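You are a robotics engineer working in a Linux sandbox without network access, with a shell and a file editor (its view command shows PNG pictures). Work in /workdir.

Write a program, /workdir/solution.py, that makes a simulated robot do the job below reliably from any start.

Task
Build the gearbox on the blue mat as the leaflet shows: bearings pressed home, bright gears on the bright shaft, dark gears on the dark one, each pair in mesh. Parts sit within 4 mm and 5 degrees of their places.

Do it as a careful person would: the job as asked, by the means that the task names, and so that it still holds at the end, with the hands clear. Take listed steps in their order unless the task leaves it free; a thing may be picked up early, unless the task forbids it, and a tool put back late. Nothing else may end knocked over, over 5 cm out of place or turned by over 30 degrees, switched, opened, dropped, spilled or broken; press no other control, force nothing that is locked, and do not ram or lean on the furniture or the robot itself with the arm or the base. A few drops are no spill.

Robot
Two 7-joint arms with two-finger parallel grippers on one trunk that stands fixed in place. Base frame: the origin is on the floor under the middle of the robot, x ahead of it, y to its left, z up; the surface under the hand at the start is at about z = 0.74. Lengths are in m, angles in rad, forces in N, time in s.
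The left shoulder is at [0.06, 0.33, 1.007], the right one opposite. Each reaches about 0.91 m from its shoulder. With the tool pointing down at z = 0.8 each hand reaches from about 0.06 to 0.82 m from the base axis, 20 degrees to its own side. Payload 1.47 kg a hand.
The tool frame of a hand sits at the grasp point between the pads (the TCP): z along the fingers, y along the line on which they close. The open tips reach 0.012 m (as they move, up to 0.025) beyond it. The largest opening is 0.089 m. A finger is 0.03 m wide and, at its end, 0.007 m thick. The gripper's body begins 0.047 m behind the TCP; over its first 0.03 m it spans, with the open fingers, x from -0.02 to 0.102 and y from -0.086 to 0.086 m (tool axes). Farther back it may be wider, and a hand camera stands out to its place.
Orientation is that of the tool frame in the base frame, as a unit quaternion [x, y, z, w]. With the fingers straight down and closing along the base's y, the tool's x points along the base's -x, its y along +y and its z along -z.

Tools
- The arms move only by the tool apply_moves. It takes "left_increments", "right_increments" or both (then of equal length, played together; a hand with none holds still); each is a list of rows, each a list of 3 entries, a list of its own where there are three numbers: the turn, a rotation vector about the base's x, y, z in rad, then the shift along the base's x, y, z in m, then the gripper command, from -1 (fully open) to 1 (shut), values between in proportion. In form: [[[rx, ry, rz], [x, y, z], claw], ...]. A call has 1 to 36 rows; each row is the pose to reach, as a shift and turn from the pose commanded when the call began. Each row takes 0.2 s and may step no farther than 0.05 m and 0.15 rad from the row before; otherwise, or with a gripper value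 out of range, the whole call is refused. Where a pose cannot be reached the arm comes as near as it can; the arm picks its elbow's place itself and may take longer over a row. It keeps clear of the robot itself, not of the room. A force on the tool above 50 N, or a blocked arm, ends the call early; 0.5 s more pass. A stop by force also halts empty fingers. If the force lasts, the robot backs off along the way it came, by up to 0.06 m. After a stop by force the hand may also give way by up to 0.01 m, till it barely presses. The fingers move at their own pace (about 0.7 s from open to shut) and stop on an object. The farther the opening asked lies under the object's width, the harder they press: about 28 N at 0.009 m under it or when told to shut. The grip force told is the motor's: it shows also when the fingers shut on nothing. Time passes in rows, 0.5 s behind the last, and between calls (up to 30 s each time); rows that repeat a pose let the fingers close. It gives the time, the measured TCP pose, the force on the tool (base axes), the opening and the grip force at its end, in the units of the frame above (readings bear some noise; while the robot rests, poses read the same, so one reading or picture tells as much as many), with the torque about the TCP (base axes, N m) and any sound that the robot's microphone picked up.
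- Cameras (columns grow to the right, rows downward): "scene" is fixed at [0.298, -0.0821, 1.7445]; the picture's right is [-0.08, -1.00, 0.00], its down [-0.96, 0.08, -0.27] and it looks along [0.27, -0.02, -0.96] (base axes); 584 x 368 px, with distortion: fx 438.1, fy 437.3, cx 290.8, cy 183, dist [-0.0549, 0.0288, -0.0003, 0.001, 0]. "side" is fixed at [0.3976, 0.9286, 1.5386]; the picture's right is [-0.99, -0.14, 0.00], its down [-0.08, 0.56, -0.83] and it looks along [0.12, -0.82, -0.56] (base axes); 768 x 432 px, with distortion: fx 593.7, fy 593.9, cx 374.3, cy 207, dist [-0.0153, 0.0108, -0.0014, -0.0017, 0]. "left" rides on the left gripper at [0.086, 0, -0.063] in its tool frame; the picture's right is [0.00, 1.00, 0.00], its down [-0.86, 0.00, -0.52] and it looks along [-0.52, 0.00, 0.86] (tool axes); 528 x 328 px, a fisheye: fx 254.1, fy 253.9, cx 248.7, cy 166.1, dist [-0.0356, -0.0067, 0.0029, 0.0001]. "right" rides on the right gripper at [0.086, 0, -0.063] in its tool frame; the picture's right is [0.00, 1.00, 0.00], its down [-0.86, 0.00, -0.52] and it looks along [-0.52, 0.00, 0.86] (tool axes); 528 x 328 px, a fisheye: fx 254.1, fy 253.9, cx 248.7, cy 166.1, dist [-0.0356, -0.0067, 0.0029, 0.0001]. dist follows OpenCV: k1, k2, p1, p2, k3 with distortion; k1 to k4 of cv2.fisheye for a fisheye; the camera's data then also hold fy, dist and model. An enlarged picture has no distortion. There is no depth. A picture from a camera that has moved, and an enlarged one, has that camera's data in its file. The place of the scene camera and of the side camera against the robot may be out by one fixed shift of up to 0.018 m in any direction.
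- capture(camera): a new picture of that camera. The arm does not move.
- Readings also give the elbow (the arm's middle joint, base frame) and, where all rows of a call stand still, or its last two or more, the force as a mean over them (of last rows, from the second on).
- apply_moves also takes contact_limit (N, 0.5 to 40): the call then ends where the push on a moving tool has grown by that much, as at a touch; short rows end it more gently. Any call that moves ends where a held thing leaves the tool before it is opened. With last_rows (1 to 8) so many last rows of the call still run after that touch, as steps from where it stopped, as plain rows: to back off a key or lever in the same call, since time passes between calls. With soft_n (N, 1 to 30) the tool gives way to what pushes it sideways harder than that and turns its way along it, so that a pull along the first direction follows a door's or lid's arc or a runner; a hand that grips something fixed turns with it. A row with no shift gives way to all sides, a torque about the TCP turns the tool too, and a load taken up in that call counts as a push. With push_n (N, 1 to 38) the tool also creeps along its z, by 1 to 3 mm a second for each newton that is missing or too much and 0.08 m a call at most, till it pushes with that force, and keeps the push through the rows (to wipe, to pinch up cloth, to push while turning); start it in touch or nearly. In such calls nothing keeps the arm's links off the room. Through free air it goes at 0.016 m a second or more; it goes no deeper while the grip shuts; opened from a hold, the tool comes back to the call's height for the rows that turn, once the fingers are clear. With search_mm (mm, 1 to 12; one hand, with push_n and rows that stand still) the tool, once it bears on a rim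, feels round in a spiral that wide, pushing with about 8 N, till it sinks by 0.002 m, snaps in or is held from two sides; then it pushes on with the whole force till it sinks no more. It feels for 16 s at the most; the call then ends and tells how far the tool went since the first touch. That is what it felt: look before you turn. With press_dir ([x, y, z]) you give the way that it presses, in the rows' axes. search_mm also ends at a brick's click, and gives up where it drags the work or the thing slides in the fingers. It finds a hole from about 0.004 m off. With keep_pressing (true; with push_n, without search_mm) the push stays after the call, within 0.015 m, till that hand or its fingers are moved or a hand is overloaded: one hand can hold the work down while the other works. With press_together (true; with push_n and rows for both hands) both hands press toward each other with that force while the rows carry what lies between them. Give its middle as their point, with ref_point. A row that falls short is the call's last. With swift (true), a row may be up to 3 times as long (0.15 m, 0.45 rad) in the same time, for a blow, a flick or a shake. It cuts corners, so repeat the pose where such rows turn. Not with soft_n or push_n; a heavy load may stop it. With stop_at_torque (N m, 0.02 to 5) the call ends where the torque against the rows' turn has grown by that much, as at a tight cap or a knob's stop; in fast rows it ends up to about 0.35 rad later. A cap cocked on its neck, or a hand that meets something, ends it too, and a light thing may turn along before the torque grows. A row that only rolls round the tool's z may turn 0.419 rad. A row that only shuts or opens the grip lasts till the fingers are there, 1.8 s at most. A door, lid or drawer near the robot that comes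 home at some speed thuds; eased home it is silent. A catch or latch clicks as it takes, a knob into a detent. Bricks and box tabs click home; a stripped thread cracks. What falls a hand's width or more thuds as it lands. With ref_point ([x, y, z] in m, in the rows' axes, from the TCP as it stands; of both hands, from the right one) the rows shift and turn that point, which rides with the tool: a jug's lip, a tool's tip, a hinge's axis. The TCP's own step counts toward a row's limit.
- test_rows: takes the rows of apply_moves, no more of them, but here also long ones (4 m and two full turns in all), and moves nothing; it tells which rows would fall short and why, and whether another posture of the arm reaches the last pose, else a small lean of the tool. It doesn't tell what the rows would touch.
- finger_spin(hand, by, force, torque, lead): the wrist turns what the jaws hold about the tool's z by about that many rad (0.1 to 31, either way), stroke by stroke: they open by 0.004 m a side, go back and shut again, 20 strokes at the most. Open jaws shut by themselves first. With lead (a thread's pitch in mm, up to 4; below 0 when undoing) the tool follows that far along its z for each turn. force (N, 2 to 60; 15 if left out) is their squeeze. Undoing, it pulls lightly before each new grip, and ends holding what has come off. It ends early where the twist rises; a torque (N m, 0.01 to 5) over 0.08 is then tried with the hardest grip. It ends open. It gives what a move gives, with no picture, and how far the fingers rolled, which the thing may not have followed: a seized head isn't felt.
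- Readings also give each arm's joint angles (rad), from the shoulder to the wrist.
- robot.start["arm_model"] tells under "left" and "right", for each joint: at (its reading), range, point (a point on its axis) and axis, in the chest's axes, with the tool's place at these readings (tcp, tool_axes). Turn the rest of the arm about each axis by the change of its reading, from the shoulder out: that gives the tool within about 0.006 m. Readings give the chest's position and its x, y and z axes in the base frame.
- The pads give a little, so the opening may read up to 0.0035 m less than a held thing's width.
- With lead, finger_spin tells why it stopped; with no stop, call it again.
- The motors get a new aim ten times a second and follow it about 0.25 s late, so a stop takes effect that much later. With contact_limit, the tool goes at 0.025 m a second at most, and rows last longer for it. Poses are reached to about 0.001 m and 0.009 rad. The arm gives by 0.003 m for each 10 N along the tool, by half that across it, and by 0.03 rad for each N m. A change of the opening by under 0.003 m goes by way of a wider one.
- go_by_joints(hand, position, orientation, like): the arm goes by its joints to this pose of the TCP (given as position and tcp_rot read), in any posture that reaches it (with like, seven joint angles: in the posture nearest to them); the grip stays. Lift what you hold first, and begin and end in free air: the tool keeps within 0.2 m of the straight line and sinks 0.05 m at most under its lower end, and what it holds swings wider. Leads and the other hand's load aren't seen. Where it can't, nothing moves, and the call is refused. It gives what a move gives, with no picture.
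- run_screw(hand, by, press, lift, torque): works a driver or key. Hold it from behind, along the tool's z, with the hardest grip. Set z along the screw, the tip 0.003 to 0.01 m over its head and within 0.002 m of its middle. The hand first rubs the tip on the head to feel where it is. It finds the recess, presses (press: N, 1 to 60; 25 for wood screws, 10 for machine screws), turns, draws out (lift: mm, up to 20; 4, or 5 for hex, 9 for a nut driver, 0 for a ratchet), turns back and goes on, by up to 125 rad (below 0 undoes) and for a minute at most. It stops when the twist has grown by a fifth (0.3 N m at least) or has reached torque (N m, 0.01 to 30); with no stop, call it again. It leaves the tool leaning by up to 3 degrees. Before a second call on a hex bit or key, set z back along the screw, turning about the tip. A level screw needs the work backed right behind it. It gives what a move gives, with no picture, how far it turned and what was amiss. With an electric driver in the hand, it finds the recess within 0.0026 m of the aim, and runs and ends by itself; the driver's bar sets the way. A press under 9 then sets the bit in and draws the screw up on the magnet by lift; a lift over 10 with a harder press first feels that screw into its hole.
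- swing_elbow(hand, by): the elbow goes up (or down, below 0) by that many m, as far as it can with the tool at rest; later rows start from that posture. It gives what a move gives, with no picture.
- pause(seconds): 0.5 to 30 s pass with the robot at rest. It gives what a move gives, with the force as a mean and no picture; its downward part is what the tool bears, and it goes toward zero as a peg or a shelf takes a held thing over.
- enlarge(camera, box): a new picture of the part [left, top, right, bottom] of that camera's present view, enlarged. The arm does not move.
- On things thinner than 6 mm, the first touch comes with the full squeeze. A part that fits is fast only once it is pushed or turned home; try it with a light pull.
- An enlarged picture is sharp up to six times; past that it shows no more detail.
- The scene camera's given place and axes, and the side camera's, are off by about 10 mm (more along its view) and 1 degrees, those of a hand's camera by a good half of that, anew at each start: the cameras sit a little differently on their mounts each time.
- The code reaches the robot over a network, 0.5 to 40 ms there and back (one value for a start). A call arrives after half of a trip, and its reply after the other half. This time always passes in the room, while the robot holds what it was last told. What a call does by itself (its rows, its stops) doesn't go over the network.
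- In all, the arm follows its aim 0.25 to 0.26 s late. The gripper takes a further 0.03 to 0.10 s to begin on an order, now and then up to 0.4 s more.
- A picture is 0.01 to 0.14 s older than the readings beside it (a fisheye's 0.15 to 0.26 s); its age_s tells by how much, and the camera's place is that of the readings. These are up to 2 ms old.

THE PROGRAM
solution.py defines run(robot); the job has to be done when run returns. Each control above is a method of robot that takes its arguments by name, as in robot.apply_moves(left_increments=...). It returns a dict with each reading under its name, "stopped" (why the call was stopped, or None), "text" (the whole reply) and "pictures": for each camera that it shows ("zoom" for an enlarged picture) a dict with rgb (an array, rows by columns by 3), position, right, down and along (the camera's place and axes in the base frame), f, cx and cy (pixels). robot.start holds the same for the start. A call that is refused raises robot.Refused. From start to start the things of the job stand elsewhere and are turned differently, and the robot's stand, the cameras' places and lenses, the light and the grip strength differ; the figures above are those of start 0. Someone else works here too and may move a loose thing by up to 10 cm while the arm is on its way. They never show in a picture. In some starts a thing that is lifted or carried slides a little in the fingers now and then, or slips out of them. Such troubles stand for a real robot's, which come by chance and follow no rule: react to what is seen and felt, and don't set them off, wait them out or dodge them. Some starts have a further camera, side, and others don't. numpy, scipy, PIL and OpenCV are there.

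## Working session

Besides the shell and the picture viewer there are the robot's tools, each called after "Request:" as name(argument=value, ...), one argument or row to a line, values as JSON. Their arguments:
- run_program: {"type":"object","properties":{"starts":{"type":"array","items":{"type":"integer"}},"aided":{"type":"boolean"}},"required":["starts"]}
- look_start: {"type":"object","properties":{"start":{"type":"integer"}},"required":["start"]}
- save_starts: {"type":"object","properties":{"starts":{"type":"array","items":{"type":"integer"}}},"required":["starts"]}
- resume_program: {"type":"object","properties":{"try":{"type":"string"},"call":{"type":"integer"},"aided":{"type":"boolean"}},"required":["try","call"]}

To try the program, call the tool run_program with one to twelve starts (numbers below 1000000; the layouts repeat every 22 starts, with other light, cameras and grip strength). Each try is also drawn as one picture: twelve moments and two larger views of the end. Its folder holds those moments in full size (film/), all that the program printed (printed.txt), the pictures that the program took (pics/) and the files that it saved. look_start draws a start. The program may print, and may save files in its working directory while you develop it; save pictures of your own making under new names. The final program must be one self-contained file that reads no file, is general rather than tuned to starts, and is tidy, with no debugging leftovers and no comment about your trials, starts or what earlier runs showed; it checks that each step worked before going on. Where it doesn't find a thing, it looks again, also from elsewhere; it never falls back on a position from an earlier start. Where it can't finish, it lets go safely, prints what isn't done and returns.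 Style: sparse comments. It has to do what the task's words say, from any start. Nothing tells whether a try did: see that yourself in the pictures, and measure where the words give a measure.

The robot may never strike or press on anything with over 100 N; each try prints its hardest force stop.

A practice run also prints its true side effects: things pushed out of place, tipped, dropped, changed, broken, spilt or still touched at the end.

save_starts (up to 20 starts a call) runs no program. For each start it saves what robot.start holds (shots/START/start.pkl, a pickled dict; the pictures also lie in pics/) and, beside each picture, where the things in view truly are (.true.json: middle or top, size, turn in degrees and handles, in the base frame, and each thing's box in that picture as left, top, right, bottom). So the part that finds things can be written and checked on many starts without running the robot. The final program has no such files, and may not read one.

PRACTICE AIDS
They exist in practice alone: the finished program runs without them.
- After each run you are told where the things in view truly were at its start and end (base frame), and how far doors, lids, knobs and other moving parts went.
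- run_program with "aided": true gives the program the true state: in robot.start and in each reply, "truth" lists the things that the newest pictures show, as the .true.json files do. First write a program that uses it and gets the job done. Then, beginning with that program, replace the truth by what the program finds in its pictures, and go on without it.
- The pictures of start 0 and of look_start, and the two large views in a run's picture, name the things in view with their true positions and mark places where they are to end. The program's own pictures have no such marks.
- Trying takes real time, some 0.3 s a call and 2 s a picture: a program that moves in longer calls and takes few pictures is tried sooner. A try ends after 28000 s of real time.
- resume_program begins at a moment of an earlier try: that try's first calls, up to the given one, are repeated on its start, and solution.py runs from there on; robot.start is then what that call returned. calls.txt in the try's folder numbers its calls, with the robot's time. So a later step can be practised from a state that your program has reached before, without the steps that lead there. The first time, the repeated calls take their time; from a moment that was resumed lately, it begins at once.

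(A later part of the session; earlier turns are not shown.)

```bash
cd /workdir && cat src/arm.py src/plan.py
```

```text
FULL_OPENING = 0.0888


def tip_length(opening):
    return np.interp(opening, [0, 0.015, 0.03, 0.045, 0.06, 0.075, 0.0888],
                     [0.0244, 0.0252, 0.0251, 0.0236, 0.0212, 0.0173, 0.0123])


@functools.lru_cache(maxsize=256)
def hand_balls(opening):
    """The hand as balls (x, y, z, radius) in the tool frame."""
    gap, tip = opening / 2 / MM, tip_length(opening) / MM
    knuckle = np.interp(2 * gap, [0, 22, 45, 89], [52, 62, 71, 86])
    balls = []
    for y in (gap + 0.5, gap + 7):
        balls += [(x, y, tip, 0) for x in np.linspace(-13, 13, 7)]
        balls += [(x, y, tip - up, 0) for x in (-15, 15) for up in (2, 8, 16, 28, 40)]
    balls += [(x, gap + 12, tip - up, 0) for x in (-10, -3.5, 3.5, 10) for up in (8, 22)]
    balls += [(x, gap + 8 + s * (knuckle - gap - 18), -18 - s * 34, 10) for x in (-4, 4) for s in (0, 0.35, 0.7, 1)]
    balls += [(x, y, -53, 6) for x in (-15, -5, 5, 15) for y in (5, 15, 25, 36, 47)]
    balls += [(0, y, z, r) for y in (10, 32) for z, r in ((-78, 27), (-105, 31), (-132, 36))]
    balls += [(x, -y, z, r) for x, y, z, r in balls]
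    balls += [(-38, 0, -92, 23), (-38, 0, -112, 23), (90, 0, -68, 20), (72, 0, -82, 11), (54, 0, -96, 11)]
    return np.array(balls) * MM


def placed(balls, positions, rotations):
    return positions[..., None, :] + balls[:, :3] @ np.swapaxes(rotations, -1, -2)


class Arm:
    """Moves one arm by dead reckoning from the commanded pose, and takes its pictures."""

    def __init__(self, robot, side, bench):
        start = robot.start
        self.robot, self.side, self.bench = robot, side, bench
        self.kinematics = Kinematics(start["arm_model"][side], np.array(start["chest position"]), np.array(start["chest axes"]))
        self.camera = Camera()
        self.lens = start["pictures"][side]
        self.reply, self.heard = start, ""
        self.opening = FULL_OPENING
        self.held = self.held_look = None
        self.width = 0.0
        self.other = None
        self.calibrated = self.parked = False
        self.bias, self.skew = np.zeros(3), np.eye(3)
        self.moved_at = self.hover_height = 0.0
        self.adopt_reading()

    def read(self, name):
        return np.array(self.reply[f"{self.side}_{name}"])

    def pose(self):
        """The commanded pose, corrected by the last picture's own pose."""
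        return self.position + self.bias, self.skew @ self.rotation

    def load(self):
        return self.held.carried(*self.pose())

    def pinches(self):
        return self.read("grip_width") > self.opening + 0.002

    def adopt_reading(self):
        self.position, self.rotation = self.read("position"), Rotation.from_quat(self.read("tcp_rot")).as_matrix()

    def call(self, control, **arguments):
        reply = control(**arguments)
        self.heard += " ".join(line for line in reply["text"].splitlines() if line.startswith("heard"))
        return reply

    def act(self, control, **arguments):
        self.reply = self.call(control, **arguments)
        self.moved_at, self.parked = time.process_time(), False
        if self.reply["stopped"]:
            self.adopt_reading()
        return self.reply["stopped"]

    def send(self, poses, **options):
        claw = float(np.clip(1 - 2 * self.opening / FULL_OPENING, -1, 1))
        rows = [[list(map(float, turn)), list(map(float, shift)), claw] for turn, shift in poses]
        self.position, self.rotation = self.position + poses[-1][1], turn_of(poses[-1][0]) @ self.rotation
        return self.act(self.robot.apply_moves, **{f"{self.side}_increments": rows}, **options)

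    def slide(self, *legs, **options):
        """Runs along legs, each a shift or a (shift, row length); gives why it was stopped, if so."""
        stops = [np.zeros(3)]
        for leg in legs:
            shift, step = leg if isinstance(leg, tuple) else (leg, 0.03)
            stops += list(np.linspace(stops[-1], stops[-1] + shift, max(1, math.ceil(norm(shift) / step)) + 1)[1:])
        return self.send([(np.zeros(3), stop) for stop in stops[1:]], **options)

    def make_good(self):
        """Goes on by what the tool has fallen short, as it does at a long reach."""
        short = self.pose()[0] - self.read("position")
        if 0.002 < norm(short) < 0.01:
            trace("short", short * 1e3, self.read("joint angles"))
            self.bias = self.bias - short
            self.slide(short, contact_limit=6)

    def back_to_hover(self, *first_legs):
        rise = self.hover_height - self.position[2] - sum(leg[0][2] for leg in first_legs)
        return self.slide(*first_legs, rise * UP) if rise > 0.002 else None

    def set_opening(self, opening):
        if abs(opening - self.opening) > 1e-4:
            self.opening = opening
            self.slide(np.zeros(3))

    def balls(self):
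        hand = hand_balls(round(max(self.opening, float(self.read("grip_width"))), 3))
        return hand if self.held is None else np.concatenate([hand, self.held.balls()])

    def body(self, joints, hand):
        positions, rotations, links = self.kinematics.forward(joints)
        return np.concatenate([links, placed(hand, positions, rotations)], 1), np.concatenate([LINK_RADII, hand[:, 3]])

    def strain(self, joints):
        """A cost for links that come near to something and for a stretched elbow; endless where they touch."""
        clearance = (self.bench.gap(self.kinematics.forward(joints)[2]) - LINK_RADII).min(1)
        return np.where(clearance > 0.012, 25 * np.maximum(0.04 - clearance, 0) + 6 * np.maximum(0.95 - joints[:, 3], 0), np.inf)

    def postures(self, position, rotation, near=None, pull=0.15):
        """Joint angles for a pose that keep the links clear, the plainest first, and their costs."""
        joints, swings = self.kinematics.postures(position, rotation)
        if not len(joints):
            return joints, swings
        cost = abs(swings) + 0.3 * abs(joints[:, 2]) + np.maximum(abs(joints[:, 0]) - 1.7, 0) + self.strain(joints)
        if near is not None:
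            cost = cost + pull * abs(joints - near).sum(1)
        order = np.argsort(cost)[:np.isfinite(cost).sum()]
        return joints[order], cost[order]

    def stroke(self, position, rotation, rise):
        """A posture at rise above a pose from which the tool can go straight down to it, and its cost."""
        high, costs = (values[:10] for values in self.postures(position + rise * UP, rotation))
        if not len(high):
            return None, math.inf
        low = self.kinematics.slid(high, -rise * UP)
        sound = self.kinematics.allows(low) & (abs(low - high).max(1) < 0.15 + 4 * rise)
        costs = np.where(sound, costs + np.maximum(self.strain(low) - self.strain(high), 0), np.inf)
        return high[costs.argmin()], costs.min()

    def path_is_clear(self, begin, end, hand, other):
        share = np.linspace(0, 1, 12 + int(abs(end - begin).max() * 16))[:, None]
        joints = begin + share * (end - begin)
        path = self.kinematics.forward(joints)[0]
        if norm(path - path[0] - share * (path[-1] - path[0])).max() > 0.16 or path[:, 2].min() < path[[0, -1], 2].min() - 0.03:
            return False
        centres, radii = self.body(joints, hand)
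        gaps = self.bench.gap(centres) - radii
        large = radii > 0.009
        apart = (norm(centres[:, large, None] - other[0]) - other[1]).min(2) - radii[large]
        return all((gap.min(0) > np.minimum(margin, np.minimum(gap[0], gap[-1]) - 0.003)).all()
                   for gap, margin in ((gaps, 0.012), (apart, 0.05))) and apart[-1].min() > 0.02 and gaps[-1].min() > 0

    def route(self, position, rotation, like=None):
        """Postures to pass through on the way to a pose, or None."""
        here, hand = self.read("joint angles"), self.balls()
        centres, radii = self.other.body(self.other.read("joint angles")[None], self.other.balls())
        other = centres[0, radii > 0.009], radii[radii > 0.009]
        goals = (self.postures(position, rotation, here) if like is None else self.postures(position, rotation, like, 3))[0][:3]
        for goal in goals[:2]:
            if self.path_is_clear(here, goal, hand, other):
                return [goal]
        shoulder = self.kinematics.points[0]
        detours = (0, 0.06), (0.05, 0.08), (0.03, 0.15), (0.15, 0.1), (0.25, 0.15)
        for shares, (pull, rise), goal in itertools.product(([0.5], [0], [1], [0, 1], [0, 0.5, 1]), detours, goals[:2]):
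            route = [here]
            for share in shares:
                joints = here + share * (goal - here)
                via, turned = (value[0] for value in self.kinematics.forward(joints[None])[:2])
                inward = at_height(shoulder, via[2]) - via + [0, 0.3 if self.side == "right" else 0, 0]
                route += list(self.postures(via + pull * unit(inward) + rise * UP, turned, joints, 1)[0][:1])
            route.append(goal)
            if len(route) > 2 and all(self.path_is_clear(a, b, hand, other) for a, b in zip(route, route[1:])):
                return route[1:]
        return None

    def go(self, joints, pose=None, halvings=3):
        position, rotation = pose or (value[0] for value in self.kinematics.forward(joints[None])[:2])
        try:
            stopped = self.act(self.robot.go_by_joints, hand=self.side, position=position.tolist(),
                               orientation=Rotation.from_matrix(rotation).as_quat().tolist(), like=joints.tolist())
        except self.robot.Refused as refusal:
            trace("refused", halvings, self.read("joint angles"), joints, refusal)
            if not halvings:
                raise Trouble(f"the {self.side} arm found no way") from refusal
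            self.go((self.read("joint angles") + joints) / 2, None, halvings - 1)
            self.go(joints, (position, rotation), halvings - 1)
            return
        if stopped:
            raise Trouble(f"the {self.side} arm was stopped on its way: {stopped}")
        self.position, self.rotation = position, rotation

    def follow(self, route, position, rotation):
        self.hover_height = 0.0
        for joints in route[:-1]:
            self.go(joints)
        self.go(route[-1], (position, rotation))

    def travel(self, position, rotation, like=None):
        route = self.route(position, rotation, like)
        if route is None:
            raise Trouble(f"no clear way for the {self.side} arm")
        self.follow(route, position, rotation)

    def hover(self, stroke):
        self.travel(stroke.position + stroke.rise * UP, stroke.rotation, stroke.joints)
        self.hover_height = self.position[2]

    def picture(self, target=None, radius=None):
        """The whole view, or the part of it within radius of target, enlarged."""
        time.sleep(max(0.0, 0.3 - (time.process_time() - self.moved_at)))
        self.moved_at = -math.inf
        if target is None:
            data = self.call(self.robot.capture, camera=self.side)["pictures"][self.side]
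        else:
            right, down, along = CAMERA_AXES @ self.rotation.T
            lens = Picture(dict(self.lens, position=self.position + self.rotation @ CAMERA_PLACE, right=right, down=down, along=along), self.camera)
            half = np.clip(lens.focus[0] * math.atan(radius / norm(target - lens.eye)), 24, lens.size.min() / 2)
            middle = np.clip(lens.project(target), half, lens.size - half)
            box = np.round([*(middle - half), *(middle + half)]).tolist()
            data = self.call(self.robot.enlarge, camera=self.side, box=box)["pictures"]["zoom"]
        picture = Picture(data, self.camera, float(self.read("grip_width")))
        position, rotation = picture.tool()
        self.bias, self.skew = position - self.position, rotation @ self.rotation.T
        return picture

    def view(self, target, radius, distance, unlike=(), without=None, pitches=(0.0, -0.25, 0.25, 0.5)):
        """Takes the camera to a clear sight of target, away from the eyes in unlike; None if it can't."""
        hand, yaws = self.balls(), around(16) + 0.2
        rotations = np.concatenate([hand_rotation(yaws, pitch) for pitch in pitches])
        rays = rotations @ [-0.276, 0, 0.961]
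        eyes = target - distance * rays
        positions = eyes - rotations @ CAMERA_PLACE
        costs = 3 * (1 + rays[:, 2]) + norm(positions - self.position) + 0.1 * norm(rotations[..., 0] - self.rotation[:, 0])
        costs += sum(1.5 * np.exp(-(norm(unit(target - other) - rays) / 0.4) ** 2) for other in unlike)
        costs += 3 * self.bench.hidden(target + 0.007 * heading(around(4))[:, None], eyes, without).mean(0)
        clear = (self.bench.gap(placed(hand, positions, rotations)) - hand[:, 3]).min(1) > 0.02
        options = []
        for index in np.argsort(costs):
            if clear[index] and len(options) < 8:
                options += [(costs[index] + 0.5 * cost, index) for cost in self.postures(positions[index], rotations[index])[1][:1]]
        for _, index in sorted(options)[:4]:
            route = self.route(positions[index], rotations[index])
            if route:
                self.follow(route, positions[index], rotations[index])
                return self.picture(target, radius)
        return None
YAWS = around(48)
RELEASE = 0.0045
MOST_LEAN = 1.15


@dataclass
class Stroke:
    """A pose that the tool goes straight down to from rise above it, where the arm has these joints."""
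    cost: float
    position: np.ndarray
    rotation: np.ndarray
    joints: np.ndarray
    rise: float
    opening: float
    held: Part
    target: Part
    drop: float = 0.0


@dataclass
class Plan:
    cost: float
    arm: Arm
    part: Part
    width: float
    pick: Stroke
    way_out: np.ndarray
    place: Stroke


def pitch_of(held):
    return math.atan2(-held.axis[0], -held.axis[2])


def in_hand(kind, pitch, pad, height, depth=0.0):
    """The part in the tool frame, with a point of the pads at that height (mm) and depth past its axis."""
    axis, past = np.array([-math.sin(pitch), 0, -math.cos(pitch)]), np.sign(pitch) * np.array([-math.cos(pitch), 0, math.sin(pitch)])
    return Part(kind, pad - (height * axis + depth * past) * MM, axis)


def end_holds(kind):
    """Holds from the top end: their cost, width and the part in the tool frame."""
    for (rank, (radius, bite)), pitch, shift in itertools.product(enumerate(kind.holds), (0, 0.12, 0.25, 0.4, 0.55, 0.7), (0, 4, -4, 8, -8)):
        for sign in (1, -1) if pitch else (1,):
            pad = np.array([sign * shift * MM, 0, tip_length(2 * radius * MM)])
            yield 0.3 * rank + 0.006 * shift ** 2 + 3 * max(pitch - 0.3, 0) * (not kind.slender), 2 * radius * MM, in_hand(kind, sign * pitch, pad, bite)


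def side_holds(kind):
    """Holds from the side with a corner of the pads, for a part that lies; best where they grip a long line near its middle."""
    radius = kind.holds[0][0]
    _, low, top = min(kind.cylinders(), key=lambda cylinder: abs(cylinder[0] - radius))
    depths = (0.55 * radius, 0.8 * radius) if kind.slender else (3, 6)
    for pitch, depth, corner in itertools.product((0.55, 0.7, 0.85, 1.0, 1.2, 1.57), depths, np.arange(top + 9, low, -6 if kind.long else -3)):
        first, last = max(corner - min(depth * math.tan(pitch), 28), low), min(corner + depth / math.tan(pitch), top)
        if last - first < 6 or (radius < kind.radius - 1 and corner - 28 * math.sin(pitch) < low + 2):
            continue
        cost = 0.4 + 0.1 * max(12 - last + first, 0) + 0.3 * max(abs(first + last - kind.height) / 2 - 4, 0) / (last - first)
        for sign in (1, -1):
            pad = np.array([-sign * 0.014, 0, tip_length(2 * radius * MM)])
            yield cost + 0.5 * (sign < 0), 2 * radius * MM, in_hand(kind, sign * pitch, pad, corner, depth)


def grips(part):
    """Ways to take a part, the best first: cost, width, opening, the part in the tool frame and the part the same way up."""
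    holds = list(end_holds(part.kind)) + ([] if part.axis[2] > 0.95 else list(side_holds(part.kind)))
    ends = [part] if part.kind.long or part.upright else [part, part.flipped()]
    return sorted(((cost + 0.5 * fine ** 2, width, width + margin, held, end) for cost, width, held in holds for end in ends
                   for fine, margin in enumerate((0.01, 0.0055, 0.0035))), key=lambda grip: grip[0])


def hand_rotations(axis, pitch, most_roll):
    """The rotations of a hand at that pitch to an axis, as far as it points down and closes nearly level."""
    rotations = frame_of(axis) @ hand_rotation(YAWS + math.atan2(axis[1], axis[0]), pitch)
    return rotations[(abs(rotations[:, 2, 1]) <= most_roll) & (rotations[:, 2, 2] < -math.cos(MOST_LEAN))]


def awkwardness(rotations):
    return 0.8 * np.arccos(np.minimum(-rotations[:, 2, 2], 1)) + 3 * abs(rotations[:, 2, 1])


def clearances(bench, positions, rotations, hand, offsets, without=None):
    """For each pose and each offset from it: the least gap between the hand and anything else."""
    centres = placed(hand, positions, rotations)[:, None] + offsets[:, None]
    return (bench.gap(centres, without) - hand[:, 3] - 0.002 * (hand[:, 3] > 0)).min(-1)


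def tightness(gaps):
    return 2.5 * np.clip(1 - gaps / 0.005, 0, 1) ** 2


def needed_rise(bench, part, hand, position, rotation):
    """How far the hand has to rise to clear the part, and to bring the part clear of the case."""
    heights, tips = part.skin()[:, 2], placed(hand[:7], position, rotation)[:, 2].min()
    return max(0.05, heights.max() + 0.018 - tips, bench.skyline(part.centre) + 0.026 - heights.min())


def best_stroke(arm, costs, positions, rotations, hand, targets, limit):
    """The cheapest of these poses that the arm can work at: its cost, index, posture and rise; or None."""
    best = None
    for index in np.argsort(costs):
        if costs[index] >= limit:
            break
        rise = needed_rise(arm.bench, targets[index], hand, positions[index], rotations[index])
        joints, cost = arm.stroke(positions[index], rotations[index], rise)
        if costs[index] + 0.6 * cost < limit:
            limit = costs[index] + 0.6 * cost
            best = limit, index, joints, rise
    return best


def plan_place(arm, held, width, targets, most_drop, limit=12.0, near=None):
    """How to lower a held part to one of the targets (cost, part); it may have to be let go up to most_drop above."""
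    poses = [(cost, target, rotation) for cost, target in targets if cost < limit for rotation in hand_rotations(target.axis, pitch_of(held), 0.01)]
    if not poses:
        return None
    costs, targets, rotations = zip(*poses)
    rotations = np.array(rotations)
    positions = np.array([target.foot for target in targets]) - rotations @ held.foot
    hand = np.concatenate([hand_balls(width + RELEASE), hand_balls(width)[:42]])
    heights = np.array([0, 1.5, 3, 4.5, 6, 7.5, 9, 11, 14, 20, 30, 45, 65, 90]) * MM
    gaps = np.minimum.accumulate(clearances(arm.bench, positions, rotations, hand, heights[:, None] * UP)[:, ::-1], 1)[:, ::-1]
    options = np.where((gaps[:, :7] > 0.0006) & (heights[:7] <= most_drop), heights[:7] * 120 + 0.5 * tightness(gaps[:, 3:10]), np.inf)
    costs = costs + options.min(1) + awkwardness(rotations)
    if near is not None:
        costs += 0.08 * norm(rotations[..., 0] - near[:, 0])
    best = best_stroke(arm, costs, positions, rotations, hand, targets, limit)
    if best is None:
        return None
    cost, index, joints, rise = best
    return Stroke(cost, positions[index], rotations[index], joints, rise, width + RELEASE, held, targets[index], heights[options[index].argmin()])


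def way_out(bench, part):
    """The sideways shift that frees a part from under an overhang before it is lifted."""
    if part.upright and (part.kind.long or bench.in_case(part.centre)):
        return np.zeros(3)
    skin = part.skin() + 0.002 * UP
    shifts = np.concatenate([np.zeros((1, 3))] + [length * heading(around(12)) for length in (0.003, 0.007, 0.012, 0.02)])

    def worst_gap(offsets):
        return min(bench.solid_gap(skin + offsets[:, None], part).min(), 0.0015)

    start = worst_gap(np.zeros((1, 3)))
    merits = [worst_gap(shift + np.arange(0, 0.04, 0.004)[:, None] * UP) + min(worst_gap(shift[None] / 2) - start, 0) for shift in shifts]
    return shifts[np.argmax(merits - 0.1 * norm(shifts))]


def plan_move(arm, part, targets, most_drop, limit, failed=()):
    """The best way for an arm to take a part and bring it to one of the targets, unlike the failed rotations; or None."""
    bench, best, places = arm.bench, None, {}
    out = way_out(bench, part)
    path = np.array([0, 0.005, 0.018, 0.032, 0.05])[:, None] * UP
    path = np.concatenate([path, path[1:] + out]) if out.any() else path
    for base, width, opening, held, end in grips(part):
        if base >= limit:
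            break
        rotations = hand_rotations(end.axis, pitch_of(held), 0.4)
        positions = end.foot - rotations @ held.foot
        hand = np.concatenate([hand_balls(opening), hand_balls(width)[:42]])
        costs = base + awkwardness(rotations)
        fit = (costs < limit) & arm.kinematics.in_reach(positions, rotations)
        fit &= placed(hand[:7], positions, rotations)[..., 2].min(1, initial=np.inf) > bench.case.pose[2] + 0.0007
        if not fit.any() or places.get(held, True) is None or (held.gap(hand[:, :3]) - hand[:, 3]).min() < -0.0005:
            continue
        positions, rotations, costs = positions[fit], rotations[fit], costs[fit]
        gaps = clearances(bench, positions, rotations, hand, path, part)
        costs = np.where(gaps.min(1) > 0.0007, costs + tightness(gaps[:, 1:].min(1)), np.inf)
        if costs.min() >= limit:
            continue
        eyes = positions + 0.05 * UP + rotations @ CAMERA_PLACE
        costs += 0.8 * bench.hidden(end.ring(*part.kind.marks[0], 6)[0][:, None], eyes, part).mean(0)
        costs += 0.05 * norm(rotations[..., 0] - arm.rotation[:, 0])
        costs += sum(1.5 * np.exp(-((rotations - other) ** 2).sum((1, 2)) / 0.3) for other in failed)
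        pick = best_stroke(arm, costs, positions, rotations, hand, [part] * len(costs), limit)
        if pick is None:
            continue
        cost, index, joints, rise = pick
        if held not in places:
            places[held] = plan_place(arm, held, width, targets, most_drop, limit - base, rotations[index])
        place = places[held]
        if place and cost + place.cost < limit:
            pick = Stroke(cost, positions[index], rotations[index], joints, rise, opening, held, end)
            best = Plan(cost + place.cost, arm, part, width, pick, out, place)
            limit = best.cost - 0.25
    return best
```

```bash
cd /workdir && cat src/scout.py
```

```text
PARKS = {"left": (np.array([0.3, 0.45, 1.05]), hand_rotation(1.0)), "right": (np.array([0.36, -0.27, 1.03]), hand_rotation(3.5))}
OVERVIEWS = ((0.5, -0.25, 6.0), (0.5, 0.05, 0.2), (0.4, -0.1, 0.3), (0.55, -0.1, 3.0), (0.5, -0.2, 1.6))


class Scout:
    """Finds the things on the bench with the hand cameras, and keeps track of them."""

    def __init__(self, robot):
        self.bench = Bench()
        self.right, self.left = Arm(robot, "right", self.bench), Arm(robot, "left", self.bench)
        self.right.other, self.left.other = self.left, self.right
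        self.wanted = list(KIT)
        self.recent = []  # pictures that the next search can start from
        self.lost, self.last_seen = set(), {}
        self.failures = []  # the part and the hand's rotation of each grip that failed
        self.examined = None

    def park(self, arm):
        if not arm.parked:
            arm.travel(*PARKS[arm.side])
            arm.parked = True

    def use(self, arm):
        self.park(arm.other)
        if not arm.calibrated:
            self.calibrate(arm)
        return arm

    def calibrate(self, arm):
        bench, pictures = self.bench, []
        arm.set_opening(0.0)
        for _ in range(8):
            picture = arm.view(bench.case.spot((15, -2), RIM + 3), 0.13, 0.28, [each.eye for each in pictures])
            pictures += [picture] if picture else []
            if len(pictures) >= (4 if arm is self.right else 3):
                case, fits = calibrate(pictures, bench.case)
                trace("calibrated", arm.side, case.pose * 1e3, fits, arm.camera.mount * 1e3)
                pictures = [each for each, count in zip(pictures, fits) if count >= 6]
                if len(pictures) == len(fits):
                    arm.calibrated = True
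                    if arm is self.right:
                        bench.set_case(case)
                        self.recent = pictures
                    return
        raise Trouble(f"the {arm.side} camera could not be matched to the case")

    def survey(self):
        bench, arm, pictures, best = self.bench, self.right, [], (0, None)
        self.park(self.left)
        arm.set_opening(0.0)
        for x, y, yaw in OVERVIEWS:
            arm.travel(np.array([x, y, 1.12]), hand_rotation(yaw, 0.1))
            pictures.append(arm.picture())
            if best[0] < 0.35:
                best = max(best, locate(pictures[-1:], rim_outline(), np.array([0.62, -0.1, TABLE]), 0.4, 0.002, around(90)), key=lambda fit: fit[0])
            if len(pictures) > 1 and best[0] > 0.35:
                break
        if best[0] < 0.25:
            raise Trouble("the case was not found")
        bench.set_case(best[1])
        self.calibrate(arm)
        bench.mat = settle(pictures, mat_outline(), bench.mat, (6, 4, 2))
        bench.leaflet = settle(pictures, leaflet_outline(), bench.leaflet, (8, 5, 3, 2))
        score, rack = locate(pictures, rack_outline(), bench.mat.pose, 0.4, 0.002, around(90))
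        bench.rack = settle(pictures, rack_outline(), rack, (2, 1.5))
        picture = arm.view(bench.rack.spot((0, 0), 28), 0.14, 0.36)
        if picture:
            bench.rack = settle([picture], rack_outline(), bench.rack, (6, 3, 2))
            self.recent.append(picture)
        trace("bench", best[0], score, (bench.mat.pose - bench.case.pose) * 1e3, (bench.leaflet.pose - bench.case.pose) * 1e3, bench.rack.pose * 1e3)
        for picture in self.recent:
            self.observe(picture)
        self.search(self.wanted, most_views=30)
        self.lost.clear()
        bench.surveyed = True

    def failed_at(self, part):
        return [rotation for other, rotation in self.failures if other.kind == part.kind and norm(other.centre - part.centre) < 0.008]

    def usable(self, kind):
        return [part for part in self.bench.loose if part.kind == kind and part.sure and len(self.failed_at(part)) < 4]

    def missing(self, kinds):
        return [kind for kind in dict.fromkeys(kinds) if len(self.usable(kind)) < kinds.count(kind)]

    def lose(self, part):
        self.bench.loose = [other for other in self.bench.loose if other is not part]
        self.lost.add(part.kind)
        self.last_seen[part.kind] = part.centre

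    def observe(self, picture):
        before = [part for part in self.bench.loose if part.sure]
        recheck(self.bench, picture)
        discover(self.bench, picture, list(dict.fromkeys(self.wanted)))
        for part in before:
            if part not in self.bench.loose:
                self.lose(part)
        trace("loose", self.bench)

    def look(self, target, radius, distance, unlike=(), without=None):
        """A picture of target from whichever hand gets there, or None."""
        arms = (self.right, self.left) if self.right.kinematics.in_reach(target, hand_rotation(around(16), 0.6)).any() else (self.left, self.right)
        for arm, farther in itertools.product(arms, (0, 0.07)):
            if arm.kinematics.in_reach(target + (distance - 0.1) * UP, hand_rotation(around(16), 0.5)).any():
                picture = self.use(arm).view(target, radius, distance + farther, unlike, without)
                if picture:
                    return picture
        return None

    def look_at(self, part):
        unlike = [] if part.sure else [eye for _, eye in part.sights]
        return self.look(part.at(part.kind.height * (0.6 if part.kind.long else 1) + 1), 0.095, 0.23 + 0.0004 * part.kind.height, unlike, part)

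    def examine(self, part):
        """The part's pose in space by close pictures from several sides; None if they don't bear it out."""
        pictures = []
        for _ in range(3):
            picture = self.look(part.centre, 0.045 + 0.0004 * part.kind.height, 0.22, [each.eye for each in pictures], part)
            pictures += [picture] if picture else []
        fits = [sighted(self.bench, part, pictures, ways_on_table(part), part, 0.003), placed_in_space(self.bench, part, pictures, part)]
        self.examined = max(filter(None, fits), key=lambda fit: fit.score + 0.03 * (fit.axis[2] == 1), default=None)
        trace("examined", part, "->", *fits)
        return self.examined

    def take_in(self, part):
        self.bench.loose = [other for other in self.bench.loose if not clashes(part, other)] + [part]

    def search(self, kinds, focus=None, most_views=20):
        """Looks over the table, first round focus, till all of these kinds are found, standing or fallen."""
        bench, coverage = self.bench, Coverage(self.bench, focus)
        doubted, combed, suspects, rejected = [], [], [], []
        for picture in self.recent:
            coverage.add(picture)
        self.recent = []
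        for view in range(most_views):
            lacking = self.missing(kinds)
            if not lacking:
                return True
            wide = focus is None and coverage.open_share > 0.08
            doubts = [part for part in bench.loose if part.kind in lacking and not part.sure and doubted.count(part) < 2]
            trace("search", view, coverage.open_share, [kind.name for kind in lacking], len(doubts))
            if focus is not None and view < 2:
                picture = self.look(at_height(focus, TABLE + 0.02), 0.16, 0.31, [each.eye for each in coverage.pictures[-1:]])
            elif doubts and (focus is not None or coverage.open_share < 0.2 or len(doubts) >= len(lacking)):
                doubted.append(max(doubts, key=lambda part: part.score))
                picture = self.look_at(doubted[-1])
            elif not wide and (suspect := self.next_suspect(lacking, coverage, combed, suspects)):
                found = self.examine(suspect)
                if found and found.score > 0.33:
                    self.take_in(found)
                elif found:
                    rejected.append(found)
                continue
            else:
                target = coverage.next_target(self.right.position, 3.5 if wide else 2)
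                unlike = [each.eye for each in coverage.pictures if norm(each.middle() - target) < 0.1]
                picture = self.look(target, 0.2 if wide else 0.14, 0.37 if wide else 0.3, unlike)
            if picture:
                self.observe(picture)
                coverage.add(picture)
        for part in sorted(rejected, key=lambda each: -each.score):
            if part.kind in self.missing(kinds) and part.score > 0.2 and not self.failed_at(part):
                self.take_in(part)
        return not self.missing(kinds)

    def next_suspect(self, kinds, coverage, combed, suspects):
        """The likeliest fallen part in the pictures that has not been examined; suspects holds [part, examined]."""
        bench = self.bench
        bench.loose = [part for part in bench.loose if part.sure]

        def best():
            fresh = [entry for entry in suspects if entry[0].kind in kinds and not any(done and clashes(entry[0], other) for other, done in suspects)]
            return max(fresh, key=lambda entry: entry[0].score, default=None)

        for picture in reversed(coverage.pictures):
            if picture not in combed and (best() is None or best()[0].score < 0.35):
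                combed.append(picture)
                pictures = [picture] + [each for each in reversed(coverage.pictures) if each is not picture]
                fits = [placed_in_space(bench, guess, pictures) for kind in kinds for guess in fallen_guesses(bench, picture, kind)]
                suspects += [[fit, False] for fit in fits if fit]
                trace("combed", *sorted(filter(None, fits), key=lambda fit: -fit.score)[:3])
        entry = best()
        if entry is None or entry[0].score < (0.26 if coverage.open_share > 0.1 else 0.17):
            return None
        entry[1] = True
        return entry[0]

    def find_lost(self):
        """Finds again what has gone from its spot, so that the hands keep clear of it."""
        for kind in [kind for kind in dict.fromkeys(self.wanted) if kind in self.lost]:
            self.search([kind] * self.wanted.count(kind), self.last_seen[kind], 12)
        self.lost.clear()

    def fresh_part(self, kind, near):
        """A part of that kind, just looked at."""
        for _ in range(6):
            if not self.usable(kind) and not self.search([kind], self.last_seen.get(kind)):
                raise Trouble("it was not found")
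            part = min(self.usable(kind), key=lambda each: norm(each.foot - near) - each.score / 2 + len(self.failed_at(each)) - each.upright)
            if part is self.examined:
                return part
            if part.axis[2] == 1 and (picture := self.look_at(part)):
                self.observe(picture)
                self.recent = [picture]
            if part not in self.bench.loose:
                continue
            if part.axis[2] == 1 and not self.failed_at(part) and (kind.slender or part.sights[-1][0] > 0.5):
                return part
            found = self.examine(part)
            if found and found.score > 0.2:
                self.bench.loose[self.bench.loose.index(part)] = found
                return found
            self.lose(part)
        raise Trouble("it did not stay where it was seen")
```

```bash
cd /workdir && cat src/job.py; cat hooks.py
```

```text
@dataclass(frozen=True)
class Step:
    """One part's place in mm: its foot when home, where it enters, and how far it may sink by itself."""
    kind: Kind
    place: tuple
    foot: float
    mouth: float
    drop: float


def gear_pair(level):
    return [Step(BRIGHT_GEARS[level], BRIGHT_SEAT, 45 + 12 * level, 124, 9), Step(DARK_GEARS[level], DARK_SEAT, 45 + 12 * level, 114, 9)]


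STEPS = [Step(BEARING, BRIGHT_SEAT, 32, 38, 7.5), Step(BEARING, DARK_SEAT, 32, 38, 7.5),
         Step(BRIGHT_SHAFT, BRIGHT_SEAT, 22, 42, 3), Step(DARK_SHAFT, DARK_SEAT, 22, 42, 3), Step(SPINDLE, SPINDLE_HOLE, 22, 38, 6),
         *gear_pair(0), Step(PINION, SPINDLE_HOLE, 45, 84, 9), *gear_pair(1), *gear_pair(2), *gear_pair(3),
         Step(COLLAR, BRIGHT_SEAT, 93, 124, 6), Step(COLLAR, DARK_SEAT, 93, 114, 6), Step(DRUM, DRUM_HOLE, 22, 38, 6),
         *(Step(DOWEL, hole, 45, RIM, 4.5) for hole in DOWEL_HOLES)]
PECKS = ((0, 0), (0, 0), (1, 0), (-1, 0), (0, 1), (0, -1), (2, 0), (-2, 0), (1, 1), (-1, -1), (1, -1), (-1, 1), (3, 0), (-3, 0))


def between_pads(part):
    """A part in the tool frame, centred and squared as the fingers hold it."""
    part = replace(part, foot=part.foot * [1, 0, 1], axis=unit(part.axis * [1, 0, 1]))
    return part.flipped() if part.axis[2] > 0 and not part.kind.long else part


class Job(Scout):
    def __init__(self, robot):
        super().__init__(robot)
        self.todo = list(STEPS)
        self.let_go = None  # where the last part left the fingers

    def home(self, step):
        return Part(step.kind, self.bench.case.spot(step.place, step.foot), UP)

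    # ---- choosing how to move a part

    def relay(self, part, best=None):
        """The better of best and the plans that put the part down where it can be taken well."""
        rests = [(cost, rest) for cost, rest in self.bench.rests(part.kind)
                 if norm(rest.centre - part.centre) > 0.02 or norm(rest.axis - part.axis) > 0.5]
        for arm, penalty in ((self.right, 2.0), (self.left, 3.0)):
            plan = plan_move(arm, part, rests, 0.003, (best.cost if best else 14.0) - penalty, self.failed_at(part))
            best = replace(plan, cost=plan.cost + penalty) if plan else best
        return best

    def plan(self, part, step):
        """Straight to its place if that can be done well, else by way of a rest; else a neighbour out of the way."""
        best = self.relay(part, plan_move(self.right, part, [(0, self.home(step))], step.drop * MM, 8.0, self.failed_at(part)))
        for other in sorted(self.bench.loose, key=lambda each: each.gap(part.skin()).min()):
            if best is None and other is not part and other.sure and other.gap(part.skin()).min() < 0.04:
                best = self.relay(other)
        return best

    # ---- taking and carrying

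    def load_look(self, arm, guess, picture=None, freedom=1.0):
        """The held part as the hand's camera shows it, in the tool frame."""
        kind = guess.kind
        picture = picture or arm.picture(guess.carried(*arm.pose()).centre, 0.01 + max(0.0005 * kind.height, 0.001 * kind.radius))
        position, rotation = picture.tool()
        fit = fit_shape(self.bench, guess.carried(position, rotation), [picture], freedom * ways_in_fingers(rotation), span=0.003 * freedom or 0, close=True)
        return (replace(fit.relative(position, rotation), sights=fit.sights) if fit else replace(guess, sights=((0, picture.eye),))), picture

    def pick(self, plan):
        arm, stroke, part = self.use(plan.arm), plan.pick, plan.part
        self.examined, self.recent = None, []
        arm.set_opening(stroke.opening)
        arm.hover(stroke)
        picture = arm.picture(part.centre, 0.03 + 0.0005 * part.kind.height)
        found = fit_shape(self.bench, part, [picture], ways_on_table(part), part, 0.004 * part.upright)
        trace("hover", found, found and (found.centre - part.centre) * 1e3)
        if found and found.score < (0.25 if part.upright else 0.1):
            self.failures.append((part, stroke.rotation))
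            self.lose(part)
            raise Trouble("it is not where it was seen")
        moved = found.centre - part.centre if found and found.score > 0.25 else np.zeros(3)
        shift = stroke.position + moved - arm.pose()[0]
        trace("joints", arm.read("joint angles") - stroke.joints, arm.kinematics.slid(arm.read("joint angles")[None], shift)[0])
        if arm.slide(at_height(shift, 0), shift[2] * UP, contact_limit=6) and arm.pose()[0][2] > stroke.position[2] + 0.0025:
            self.failures.append((part, stroke.rotation))
            raise Trouble("the fingers met something on the way down")
        arm.make_good()
        arm.set_opening(max(plan.width - 0.01, 0))
        width = float(arm.read("grip_width"))
        trace("gripped", width * 1e3, plan.width * 1e3, arm.read("ft_force"), arm.read("joint angles"))
        if not -0.0035 < width - plan.width < 0.002:
            arm.set_opening(stroke.opening)
            self.failures.append((part, stroke.rotation))
            raise Trouble("the fingers did not close on it")
        self.bench.loose.remove(part)
        arm.held, arm.width = stroke.held, plan.width
        arm.held_look, picture = self.load_look(arm, stroke.held)
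        arm.held = between_pads(stroke.target.moved(moved).relative(*picture.tool()))
        trace("held", (arm.held.centre - stroke.held.centre) * 1e3, "look", arm.held_look.score, (arm.held_look.centre - arm.held.centre) * 1e3, math.degrees(pitch_of(arm.held_look) - pitch_of(arm.held)))
        if arm.back_to_hover((0.002 * UP, 0.002), (plan.way_out, 0.004), (0.004 * UP, 0.002)):
            raise Trouble("it slipped in the fingers")

    def check_load(self, arm):
        """Corrects how the part sits in the fingers, by what has changed since it was gripped."""
        if not arm.pinches():
            raise Trouble("it slipped out of the fingers")
        before = arm.held_look
        now, picture = self.load_look(arm, before)
        same = self.load_look(arm, before, picture, 0)[0]
        trace("load", before.score, same.score, now.score, (now.centre - before.centre) * 1e3, math.degrees(pitch_of(now) - pitch_of(before)))
        if same.score > max(0.7 * before.score, now.score - 0.08, 0.3):
            return
        if now.score < max(0.9 * before.score, 0.4):
            rough = slipped_pose(self.bench, before.carried(*arm.pose()), arm.picture())
            other = rough and self.load_look(arm, rough.relative(*arm.pose()))[0]
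            trace("slipped", rough, other and other.score, other and (other.centre - before.centre) * 1e3, other and math.degrees(pitch_of(other) - pitch_of(before)))
            now = other if other and other.score > now.score + 0.05 else now
        if now.score > max(same.score + 0.08, 0.25):
            slight = norm(now.axis - before.axis) < 0.15
            arm.held = between_pads(arm.held.moved(now.centre - before.centre, np.cross(before.axis, now.axis)) if slight else now)
            arm.held_look = now

    def bring(self, arm, stroke, targets, most_drop):
        """Carries the part to above one of the targets, anew whenever it has shifted in the fingers."""
        for _ in range(4):
            if stroke is None or arm.held.differs(stroke.held):
                stroke = plan_place(arm, arm.held, arm.width, targets, most_drop, near=arm.rotation)
                trace("replanned", stroke, stroke and stroke.target)
                if stroke is None:
                    raise Trouble("it sits badly in the fingers")
            arm.hover(stroke)
            self.check_load(arm)
            if not arm.held.differs(stroke.held):
                return stroke
        raise Trouble("it does not stay put in the fingers")

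    def lower(self, arm, goal, mouth, force):
        """Lowers the held part's foot to goal, slowly where it enters; gives how far it stopped short."""
        shift = goal - arm.load().foot
        free = float(np.clip(arm.load().foot[2] - mouth - 0.002, 0, max(-shift[2], 0)))
        slow = min(0.005, -shift[2] - free)
        arm.slide(at_height(shift, 0), -free * UP, (-slow * UP, 0.001), (shift[2] + free + slow) * UP, contact_limit=force)
        trace("lowered", bool(arm.reply["stopped"]), (arm.load().foot[2] - goal[2]) * 1e3, arm.read("ft_force") @ arm.rotation, (arm.read("position") - arm.pose()[0]) * 1e3)
        if not arm.pinches():
            raise Trouble("it slipped out of the fingers")
        return arm.load().foot[2] - goal[2]

    def release(self, arm):
        self.let_go = arm.load()
        arm.set_opening(arm.width + RELEASE)
        arm.held = None
        arm.back_to_hover((0.004 * UP, 0.002))

    def put_down(self, arm, stroke=None):
        rests = self.bench.rests(arm.held.kind)
        rest = self.bring(arm, stroke, rests, 0.003 if stroke else 0.009).target
        self.lower(arm, rest.foot - 0.002 * UP, rest.foot[2] + 0.002, 3)
        self.release(arm)
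        if rest.upright or not rest.kind.slender:
            rest = Part(rest.kind, at_height(rest.centre, self.bench.case.pose[2]), UP)
        self.bench.loose.append(replace(rest, sights=((0.5, rest.foot + UP),) * 2))

    # ---- fitting

    def insert(self, arm, stroke, step):
        """Lowers the held part into its place; where it lands on the edge, looks again and tries a little to the side."""
        home, mouth = self.home(step), self.bench.case.spot(step.place, step.mouth)[2]
        stride = 0.0007 if step.kind is DOWEL else 0.0013 if step.kind.slender else 0.002
        arm.slide(min(mouth + 0.01 - arm.load().foot[2], 0) * UP, contact_limit=5)
        for ahead, aside in PECKS:
            picture = arm.picture(at_height(home.foot, max(mouth, home.foot[2] + 0.02)), 0.085)
            offset, closing = case_offset(self.bench, picture, arm.load()), arm.rotation[:, 1]
            goal = home.foot + offset + (stroke.drop or -0.0007) * UP + stride * (ahead * np.cross(closing, UP) + aside * closing)
            edge = mouth + offset[2]
            short = self.lower(arm, goal, edge, 3 if step.kind is DOWEL else 5)
            if short > 0.0025 and arm.load().foot[2] < edge - 0.002:
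                if step.kind.teeth and short < 0.011:
                    self.twist(arm)
                short = self.lower(arm, at_height(arm.load().foot, goal[2]), math.inf, 8)
            if short < 0.0025 or arm.load().foot[2] < edge - 0.007:
                return True
            arm.slide(max(edge + 0.002 - arm.load().foot[2], 0.002) * UP)
            self.check_load(arm)
            if norm(arm.held.axis - stroke.held.axis) > 0.04:
                break
        arm.back_to_hover()
        return False

    def twist(self, arm):
        """Turns a gear to and fro on its shaft, so that its teeth find their way between those of its mate."""
        swing = 0.5 * math.pi / arm.held.kind.teeth
        turns = [angle * swing * UP for angle in (0.5, 1, 0.5, 0, -0.5, -1, -0.5, 0)]
        arm.send([(turn, -0.0003 * row * UP) for row, turn in enumerate(turns, 1)], ref_point=(arm.load().foot - arm.pose()[0]).tolist())
        trace("twisted", arm.read("ft_force"))

    def press(self, part):
        """Presses a part down with the finger tips, astride the shaft if it is on one."""
        arm, top = self.use(self.right), part.at(part.kind.height)
        opening = 0.017 if part.kind.teeth or part.kind is COLLAR else 0.0
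        tips = Part(DOWEL, np.array([0, 0, tip_length(opening) + 0.002]), -UP)
        stroke = plan_place(arm, tips, opening, [(0, Part(DOWEL, top, UP))], 0, near=arm.rotation)
        if stroke is None:
            raise Trouble("there is no room to press")
        arm.set_opening(opening)
        arm.hover(stroke)
        shift = stroke.position + case_offset(self.bench, arm.picture(top, 0.085)) - arm.pose()[0]
        if not arm.slide(at_height(shift, 0), (shift[2] + 0.004) * UP, contact_limit=8):
            arm.slide((-(0.014 if opening == 0 else 0.02) * UP, 0.002), contact_limit=14)
        trace("pressed", (arm.read("position")[2] - stroke.position[2]) * 1e3, arm.read("ft_force"), arm.heard)
        arm.back_to_hover()

    def seated_part(self, step):
        """The step's part as seen at or over its place, from where the hand is or else from other sides; or None."""
        home, eyes, most = self.home(step), [], (step.mouth - step.foot + 1) * MM
        top = home.at(step.kind.height)
        for view in range(not self.right.hover_height, 4):
            picture = self.look(top, 0.09, 0.2, eyes) if view else self.right.picture(top, 0.085)
            if picture:
                eyes.append(picture.eye)
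                if part := seen_above(self.bench, home, picture, most):
                    return part
        return None

    def seat(self, step):
        """Makes sure that a part which has been let go sits at its place, pressing it where needed."""
        home, snaps = self.home(step), self.right.heard.count("snap")
        for presses in range(4):
            part = self.seated_part(step)
            if part is None:
                self.lose(home)
                raise Trouble("it is not at its place")
            high = part.foot[2] - home.foot[2]
            if high < 0.002 and (step.kind is not BEARING or self.right.heard.count("snap") > snaps or (presses > 1 and high < 0.001)):
                return
            if presses < 3:
                self.press(part)
        self.bench.loose.append(replace(part, sights=((0.6, part.foot + UP),) * 2))
        raise Trouble("it does not sit down")

    def secure_bearings(self):
        """Presses the bearings home again, through their shafts, if one has been heard to come loose."""
        for _ in range(2):
            heard = self.right.heard + self.left.heard
            bearings = [part for part in self.bench.fitted if part.kind is BEARING]
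            if "pop" in heard and heard.count("snap") - heard.count("pop") < len(bearings):
                for bearing in bearings:
                    stack = [part for part in self.bench.fitted if norm((part.foot - bearing.foot)[:2]) < 0.001]
                    self.press(max(stack, key=lambda part: part.kind.height))

    def attempt(self, step):
        """Moves the step's part once: to its place (True), or to where it can be taken better."""
        home, let_go, self.let_go = self.home(step), self.let_go, None
        if let_go is None or let_go.kind != step.kind or norm((let_go.centre - home.centre)[:2]) > 0.015:
            self.find_lost()
            part = self.fresh_part(step.kind, home.foot)
            plan = self.plan(part, step)
            trace("plan", part, plan)
            if plan is None:
                self.failures.append((part, np.zeros((3, 3))))
                raise Trouble("there is no room to take hold of it")
            self.pick(plan)
            arm, stroke = plan.arm, plan.place
            if stroke.target.differs(home):
                self.put_down(arm, stroke)
                return False
            for retry in (True, False):
                stroke = self.bring(arm, stroke, [(0, home)], step.drop * MM)
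                if self.insert(arm, stroke, step):
                    break
                if not retry:
                    raise Trouble("it would not go in")
            self.release(arm)
        self.let_go = None
        self.seat(step)
        return True

    def free_hands(self):
        """Brings the hands clear and empty after a trouble."""
        for arm in (self.right, self.left):
            for _ in range(4):
                try:
                    if arm.held is not None:
                        arm.slide(np.zeros(3))
                    if arm.held is not None and not arm.pinches():
                        self.let_go, arm.held = arm.load(), None
                        self.lose(self.let_go)
                    if arm.back_to_hover():
                        continue
                    if arm.held is not None:
                        self.check_load(arm)
                        self.put_down(arm)
                    break
                except Trouble as trouble:
                    print(f"While putting a part down: {trouble}.")
            if arm.held is not None:
                raise Trouble("a part could not be put down")

    def fit(self, step):
        self.wanted = [each.kind for each in self.todo]
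        for attempt in range(10):
            trace("STEP", step.kind.name, attempt)
            try:
                if self.attempt(step):
                    self.bench.fitted.append(self.home(step))
                    return
            except Trouble as trouble:
                print(f"The {step.kind.name}: {trouble}.")
                self.free_hands()
        raise Trouble(f"the {step.kind.name} could not be fitted")

    def build(self):
        self.survey()
        while self.todo:
            self.fit(self.todo[0])
            self.todo.pop(0)
            self.secure_bearings()


def run(robot):
    job = Job(robot)
    try:
        job.build()
        print("The gearbox is built.")
    except (Trouble, robot.Refused) as trouble:
        print(f"Stopped: {trouble}. Not fitted: {', '.join(step.kind.name for step in job.todo) or 'nothing'}.")
    try:
        job.free_hands()
        job.park(job.right)
        job.park(job.left)
    except (Trouble, robot.Refused) as trouble:
        print(f"The hands could not be withdrawn: {trouble}.")
import builtins, pickle, traceback
_log=open('log.txt','w'); _t0=time.time(); _S={'t':0,'n':0,'pics':0}
np.set_printoptions(precision=2,suppress=True,linewidth=250)
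def _short(g): return g.kind.name.replace('bright','b').replace('dark','d').replace(' gear','').replace(' ','')+('' if g.upright else '~')
def _fmt(a):
    if isinstance(a,Part): return f"{_short(a)}@{(a.centre*1e3).round(1)}"+('' if a.axis[2]>0.999 else f"ax{a.axis}")+(f" s{a.score:.2f}x{len(a.sights)}" if a.sights else '')
    if isinstance(a,Bench): return ' '.join(f"{_short(g)}({g.centre[0]*1e3:.0f},{g.centre[1]*1e3:.0f}){g.score:.2f}{'' if g.sure else '?'}" for g in a.loose)
    if isinstance(a,Stroke): return f"[c{a.cost:.1f} yaw{math.atan2(-a.rotation[1,0],-a.rotation[0,0])%6.283:.2f} p{math.asin(-a.rotation[2,0]):.2f} o{a.opening*1e3:.0f} d{a.drop*1e3:.1f}]"
    if isinstance(a,Plan): return f"{a.arm.side} c{a.cost:.1f} {_fmt(a.pick)} {_fmt(a.place)} held{(a.pick.held.foot*1e3).round()} p{pitch_of(a.pick.held):.2f} out{(a.way_out[:2]*1e3).round()} to {(a.place.target.foot*1e3).round()} t{math.acos(a.place.target.axis[2]):.2f}"
    if isinstance(a,(float,np.floating)): return f"{a:.2f}"
    return str(a).replace('\n',' | ')
def trace(*a): builtins.print(f"{_S['t']:.0f}s #{_S['n']} p{_S['pics']}",*map(_fmt,a),file=_log,flush=True)
def print(*a): trace('PRINT',*a); builtins.print(*a)
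class _Robot:
    def __init__(s,r): s._r=r; s.start=r.start; s.Refused=r.Refused
    def __getattr__(s,name):
        f=getattr(s._r,name)
        def g(**k):
            r=f(**k); _S['n']+=1; _S['t']=r.get('time',_S['t'])
            if name in('capture','enlarge'): _S['pics']+=1
            _S['truth']=r.get('truth')
            h=[l for l in r.get('text','').splitlines() if l.startswith('heard')]
            if h or (r.get('stopped') and 'contact_limit' not in k): trace('  >',name,(r.get('stopped') or '')[:110],h)
            return r
        return g
_pic=Arm.picture
def _picture(s,*a,**k):
    p=_pic(s,*a,**k); b=s.bench
    pickle.dump(dict(jpg=cv2.imencode('.png',p.rgb)[1],position=p.place,right=p.axes[0],down=p.axes[1],along=p.axes[2],f=p.focus[0],fy=p.focus[1],cx=p.centre[0]+.5,cy=p.centre[1]+.5,model='fisheye' if p.fisheye is not None else None,dist=p.fisheye,
      opening=p.opening,arm=s.side,mount=s.camera.mount,grey=s.camera.grey,frames=[f and f.pose for f in(b.case,b.mat,b.leaflet,b.rack)],loose=[(g.kind.name,g.foot,g.axis,g.sights) for g in b.loose],fitted=[(g.kind.name,g.foot,g.axis,()) for g in b.fitted],held=s.held and (s.held.kind.name,s.held.foot,s.held.axis,()),n=_S['n'],truth=_S.get('truth')),_pk); _pk.flush()
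    T=_S.get('truth'); T=T.get('things',T) if isinstance(T,dict) else T
    if T and s.held:
        try:
            c=s.load().centre; t=min(T,key=lambda t:norm(t['centre']-c))
            if norm(t['centre']-c)<0.03: trace('  truth',t['name'],(t['centre']-c)@s.rotation*1e3,'tilt',t.get('tilt'))
        except Exception as e: trace('truth?',repr(e),str(T)[:300])
    return p
Arm.picture=_picture; _pk=open('pics.pkl','wb')
_run=run
def run(robot):
    try: _run(_Robot(robot))
    except Exception: trace('EXC',traceback.format_exc()); builtins.print(traceback.format_exc()[-600:])
    trace('END real',time.time()-_t0,'cpu',time.process_time())
```

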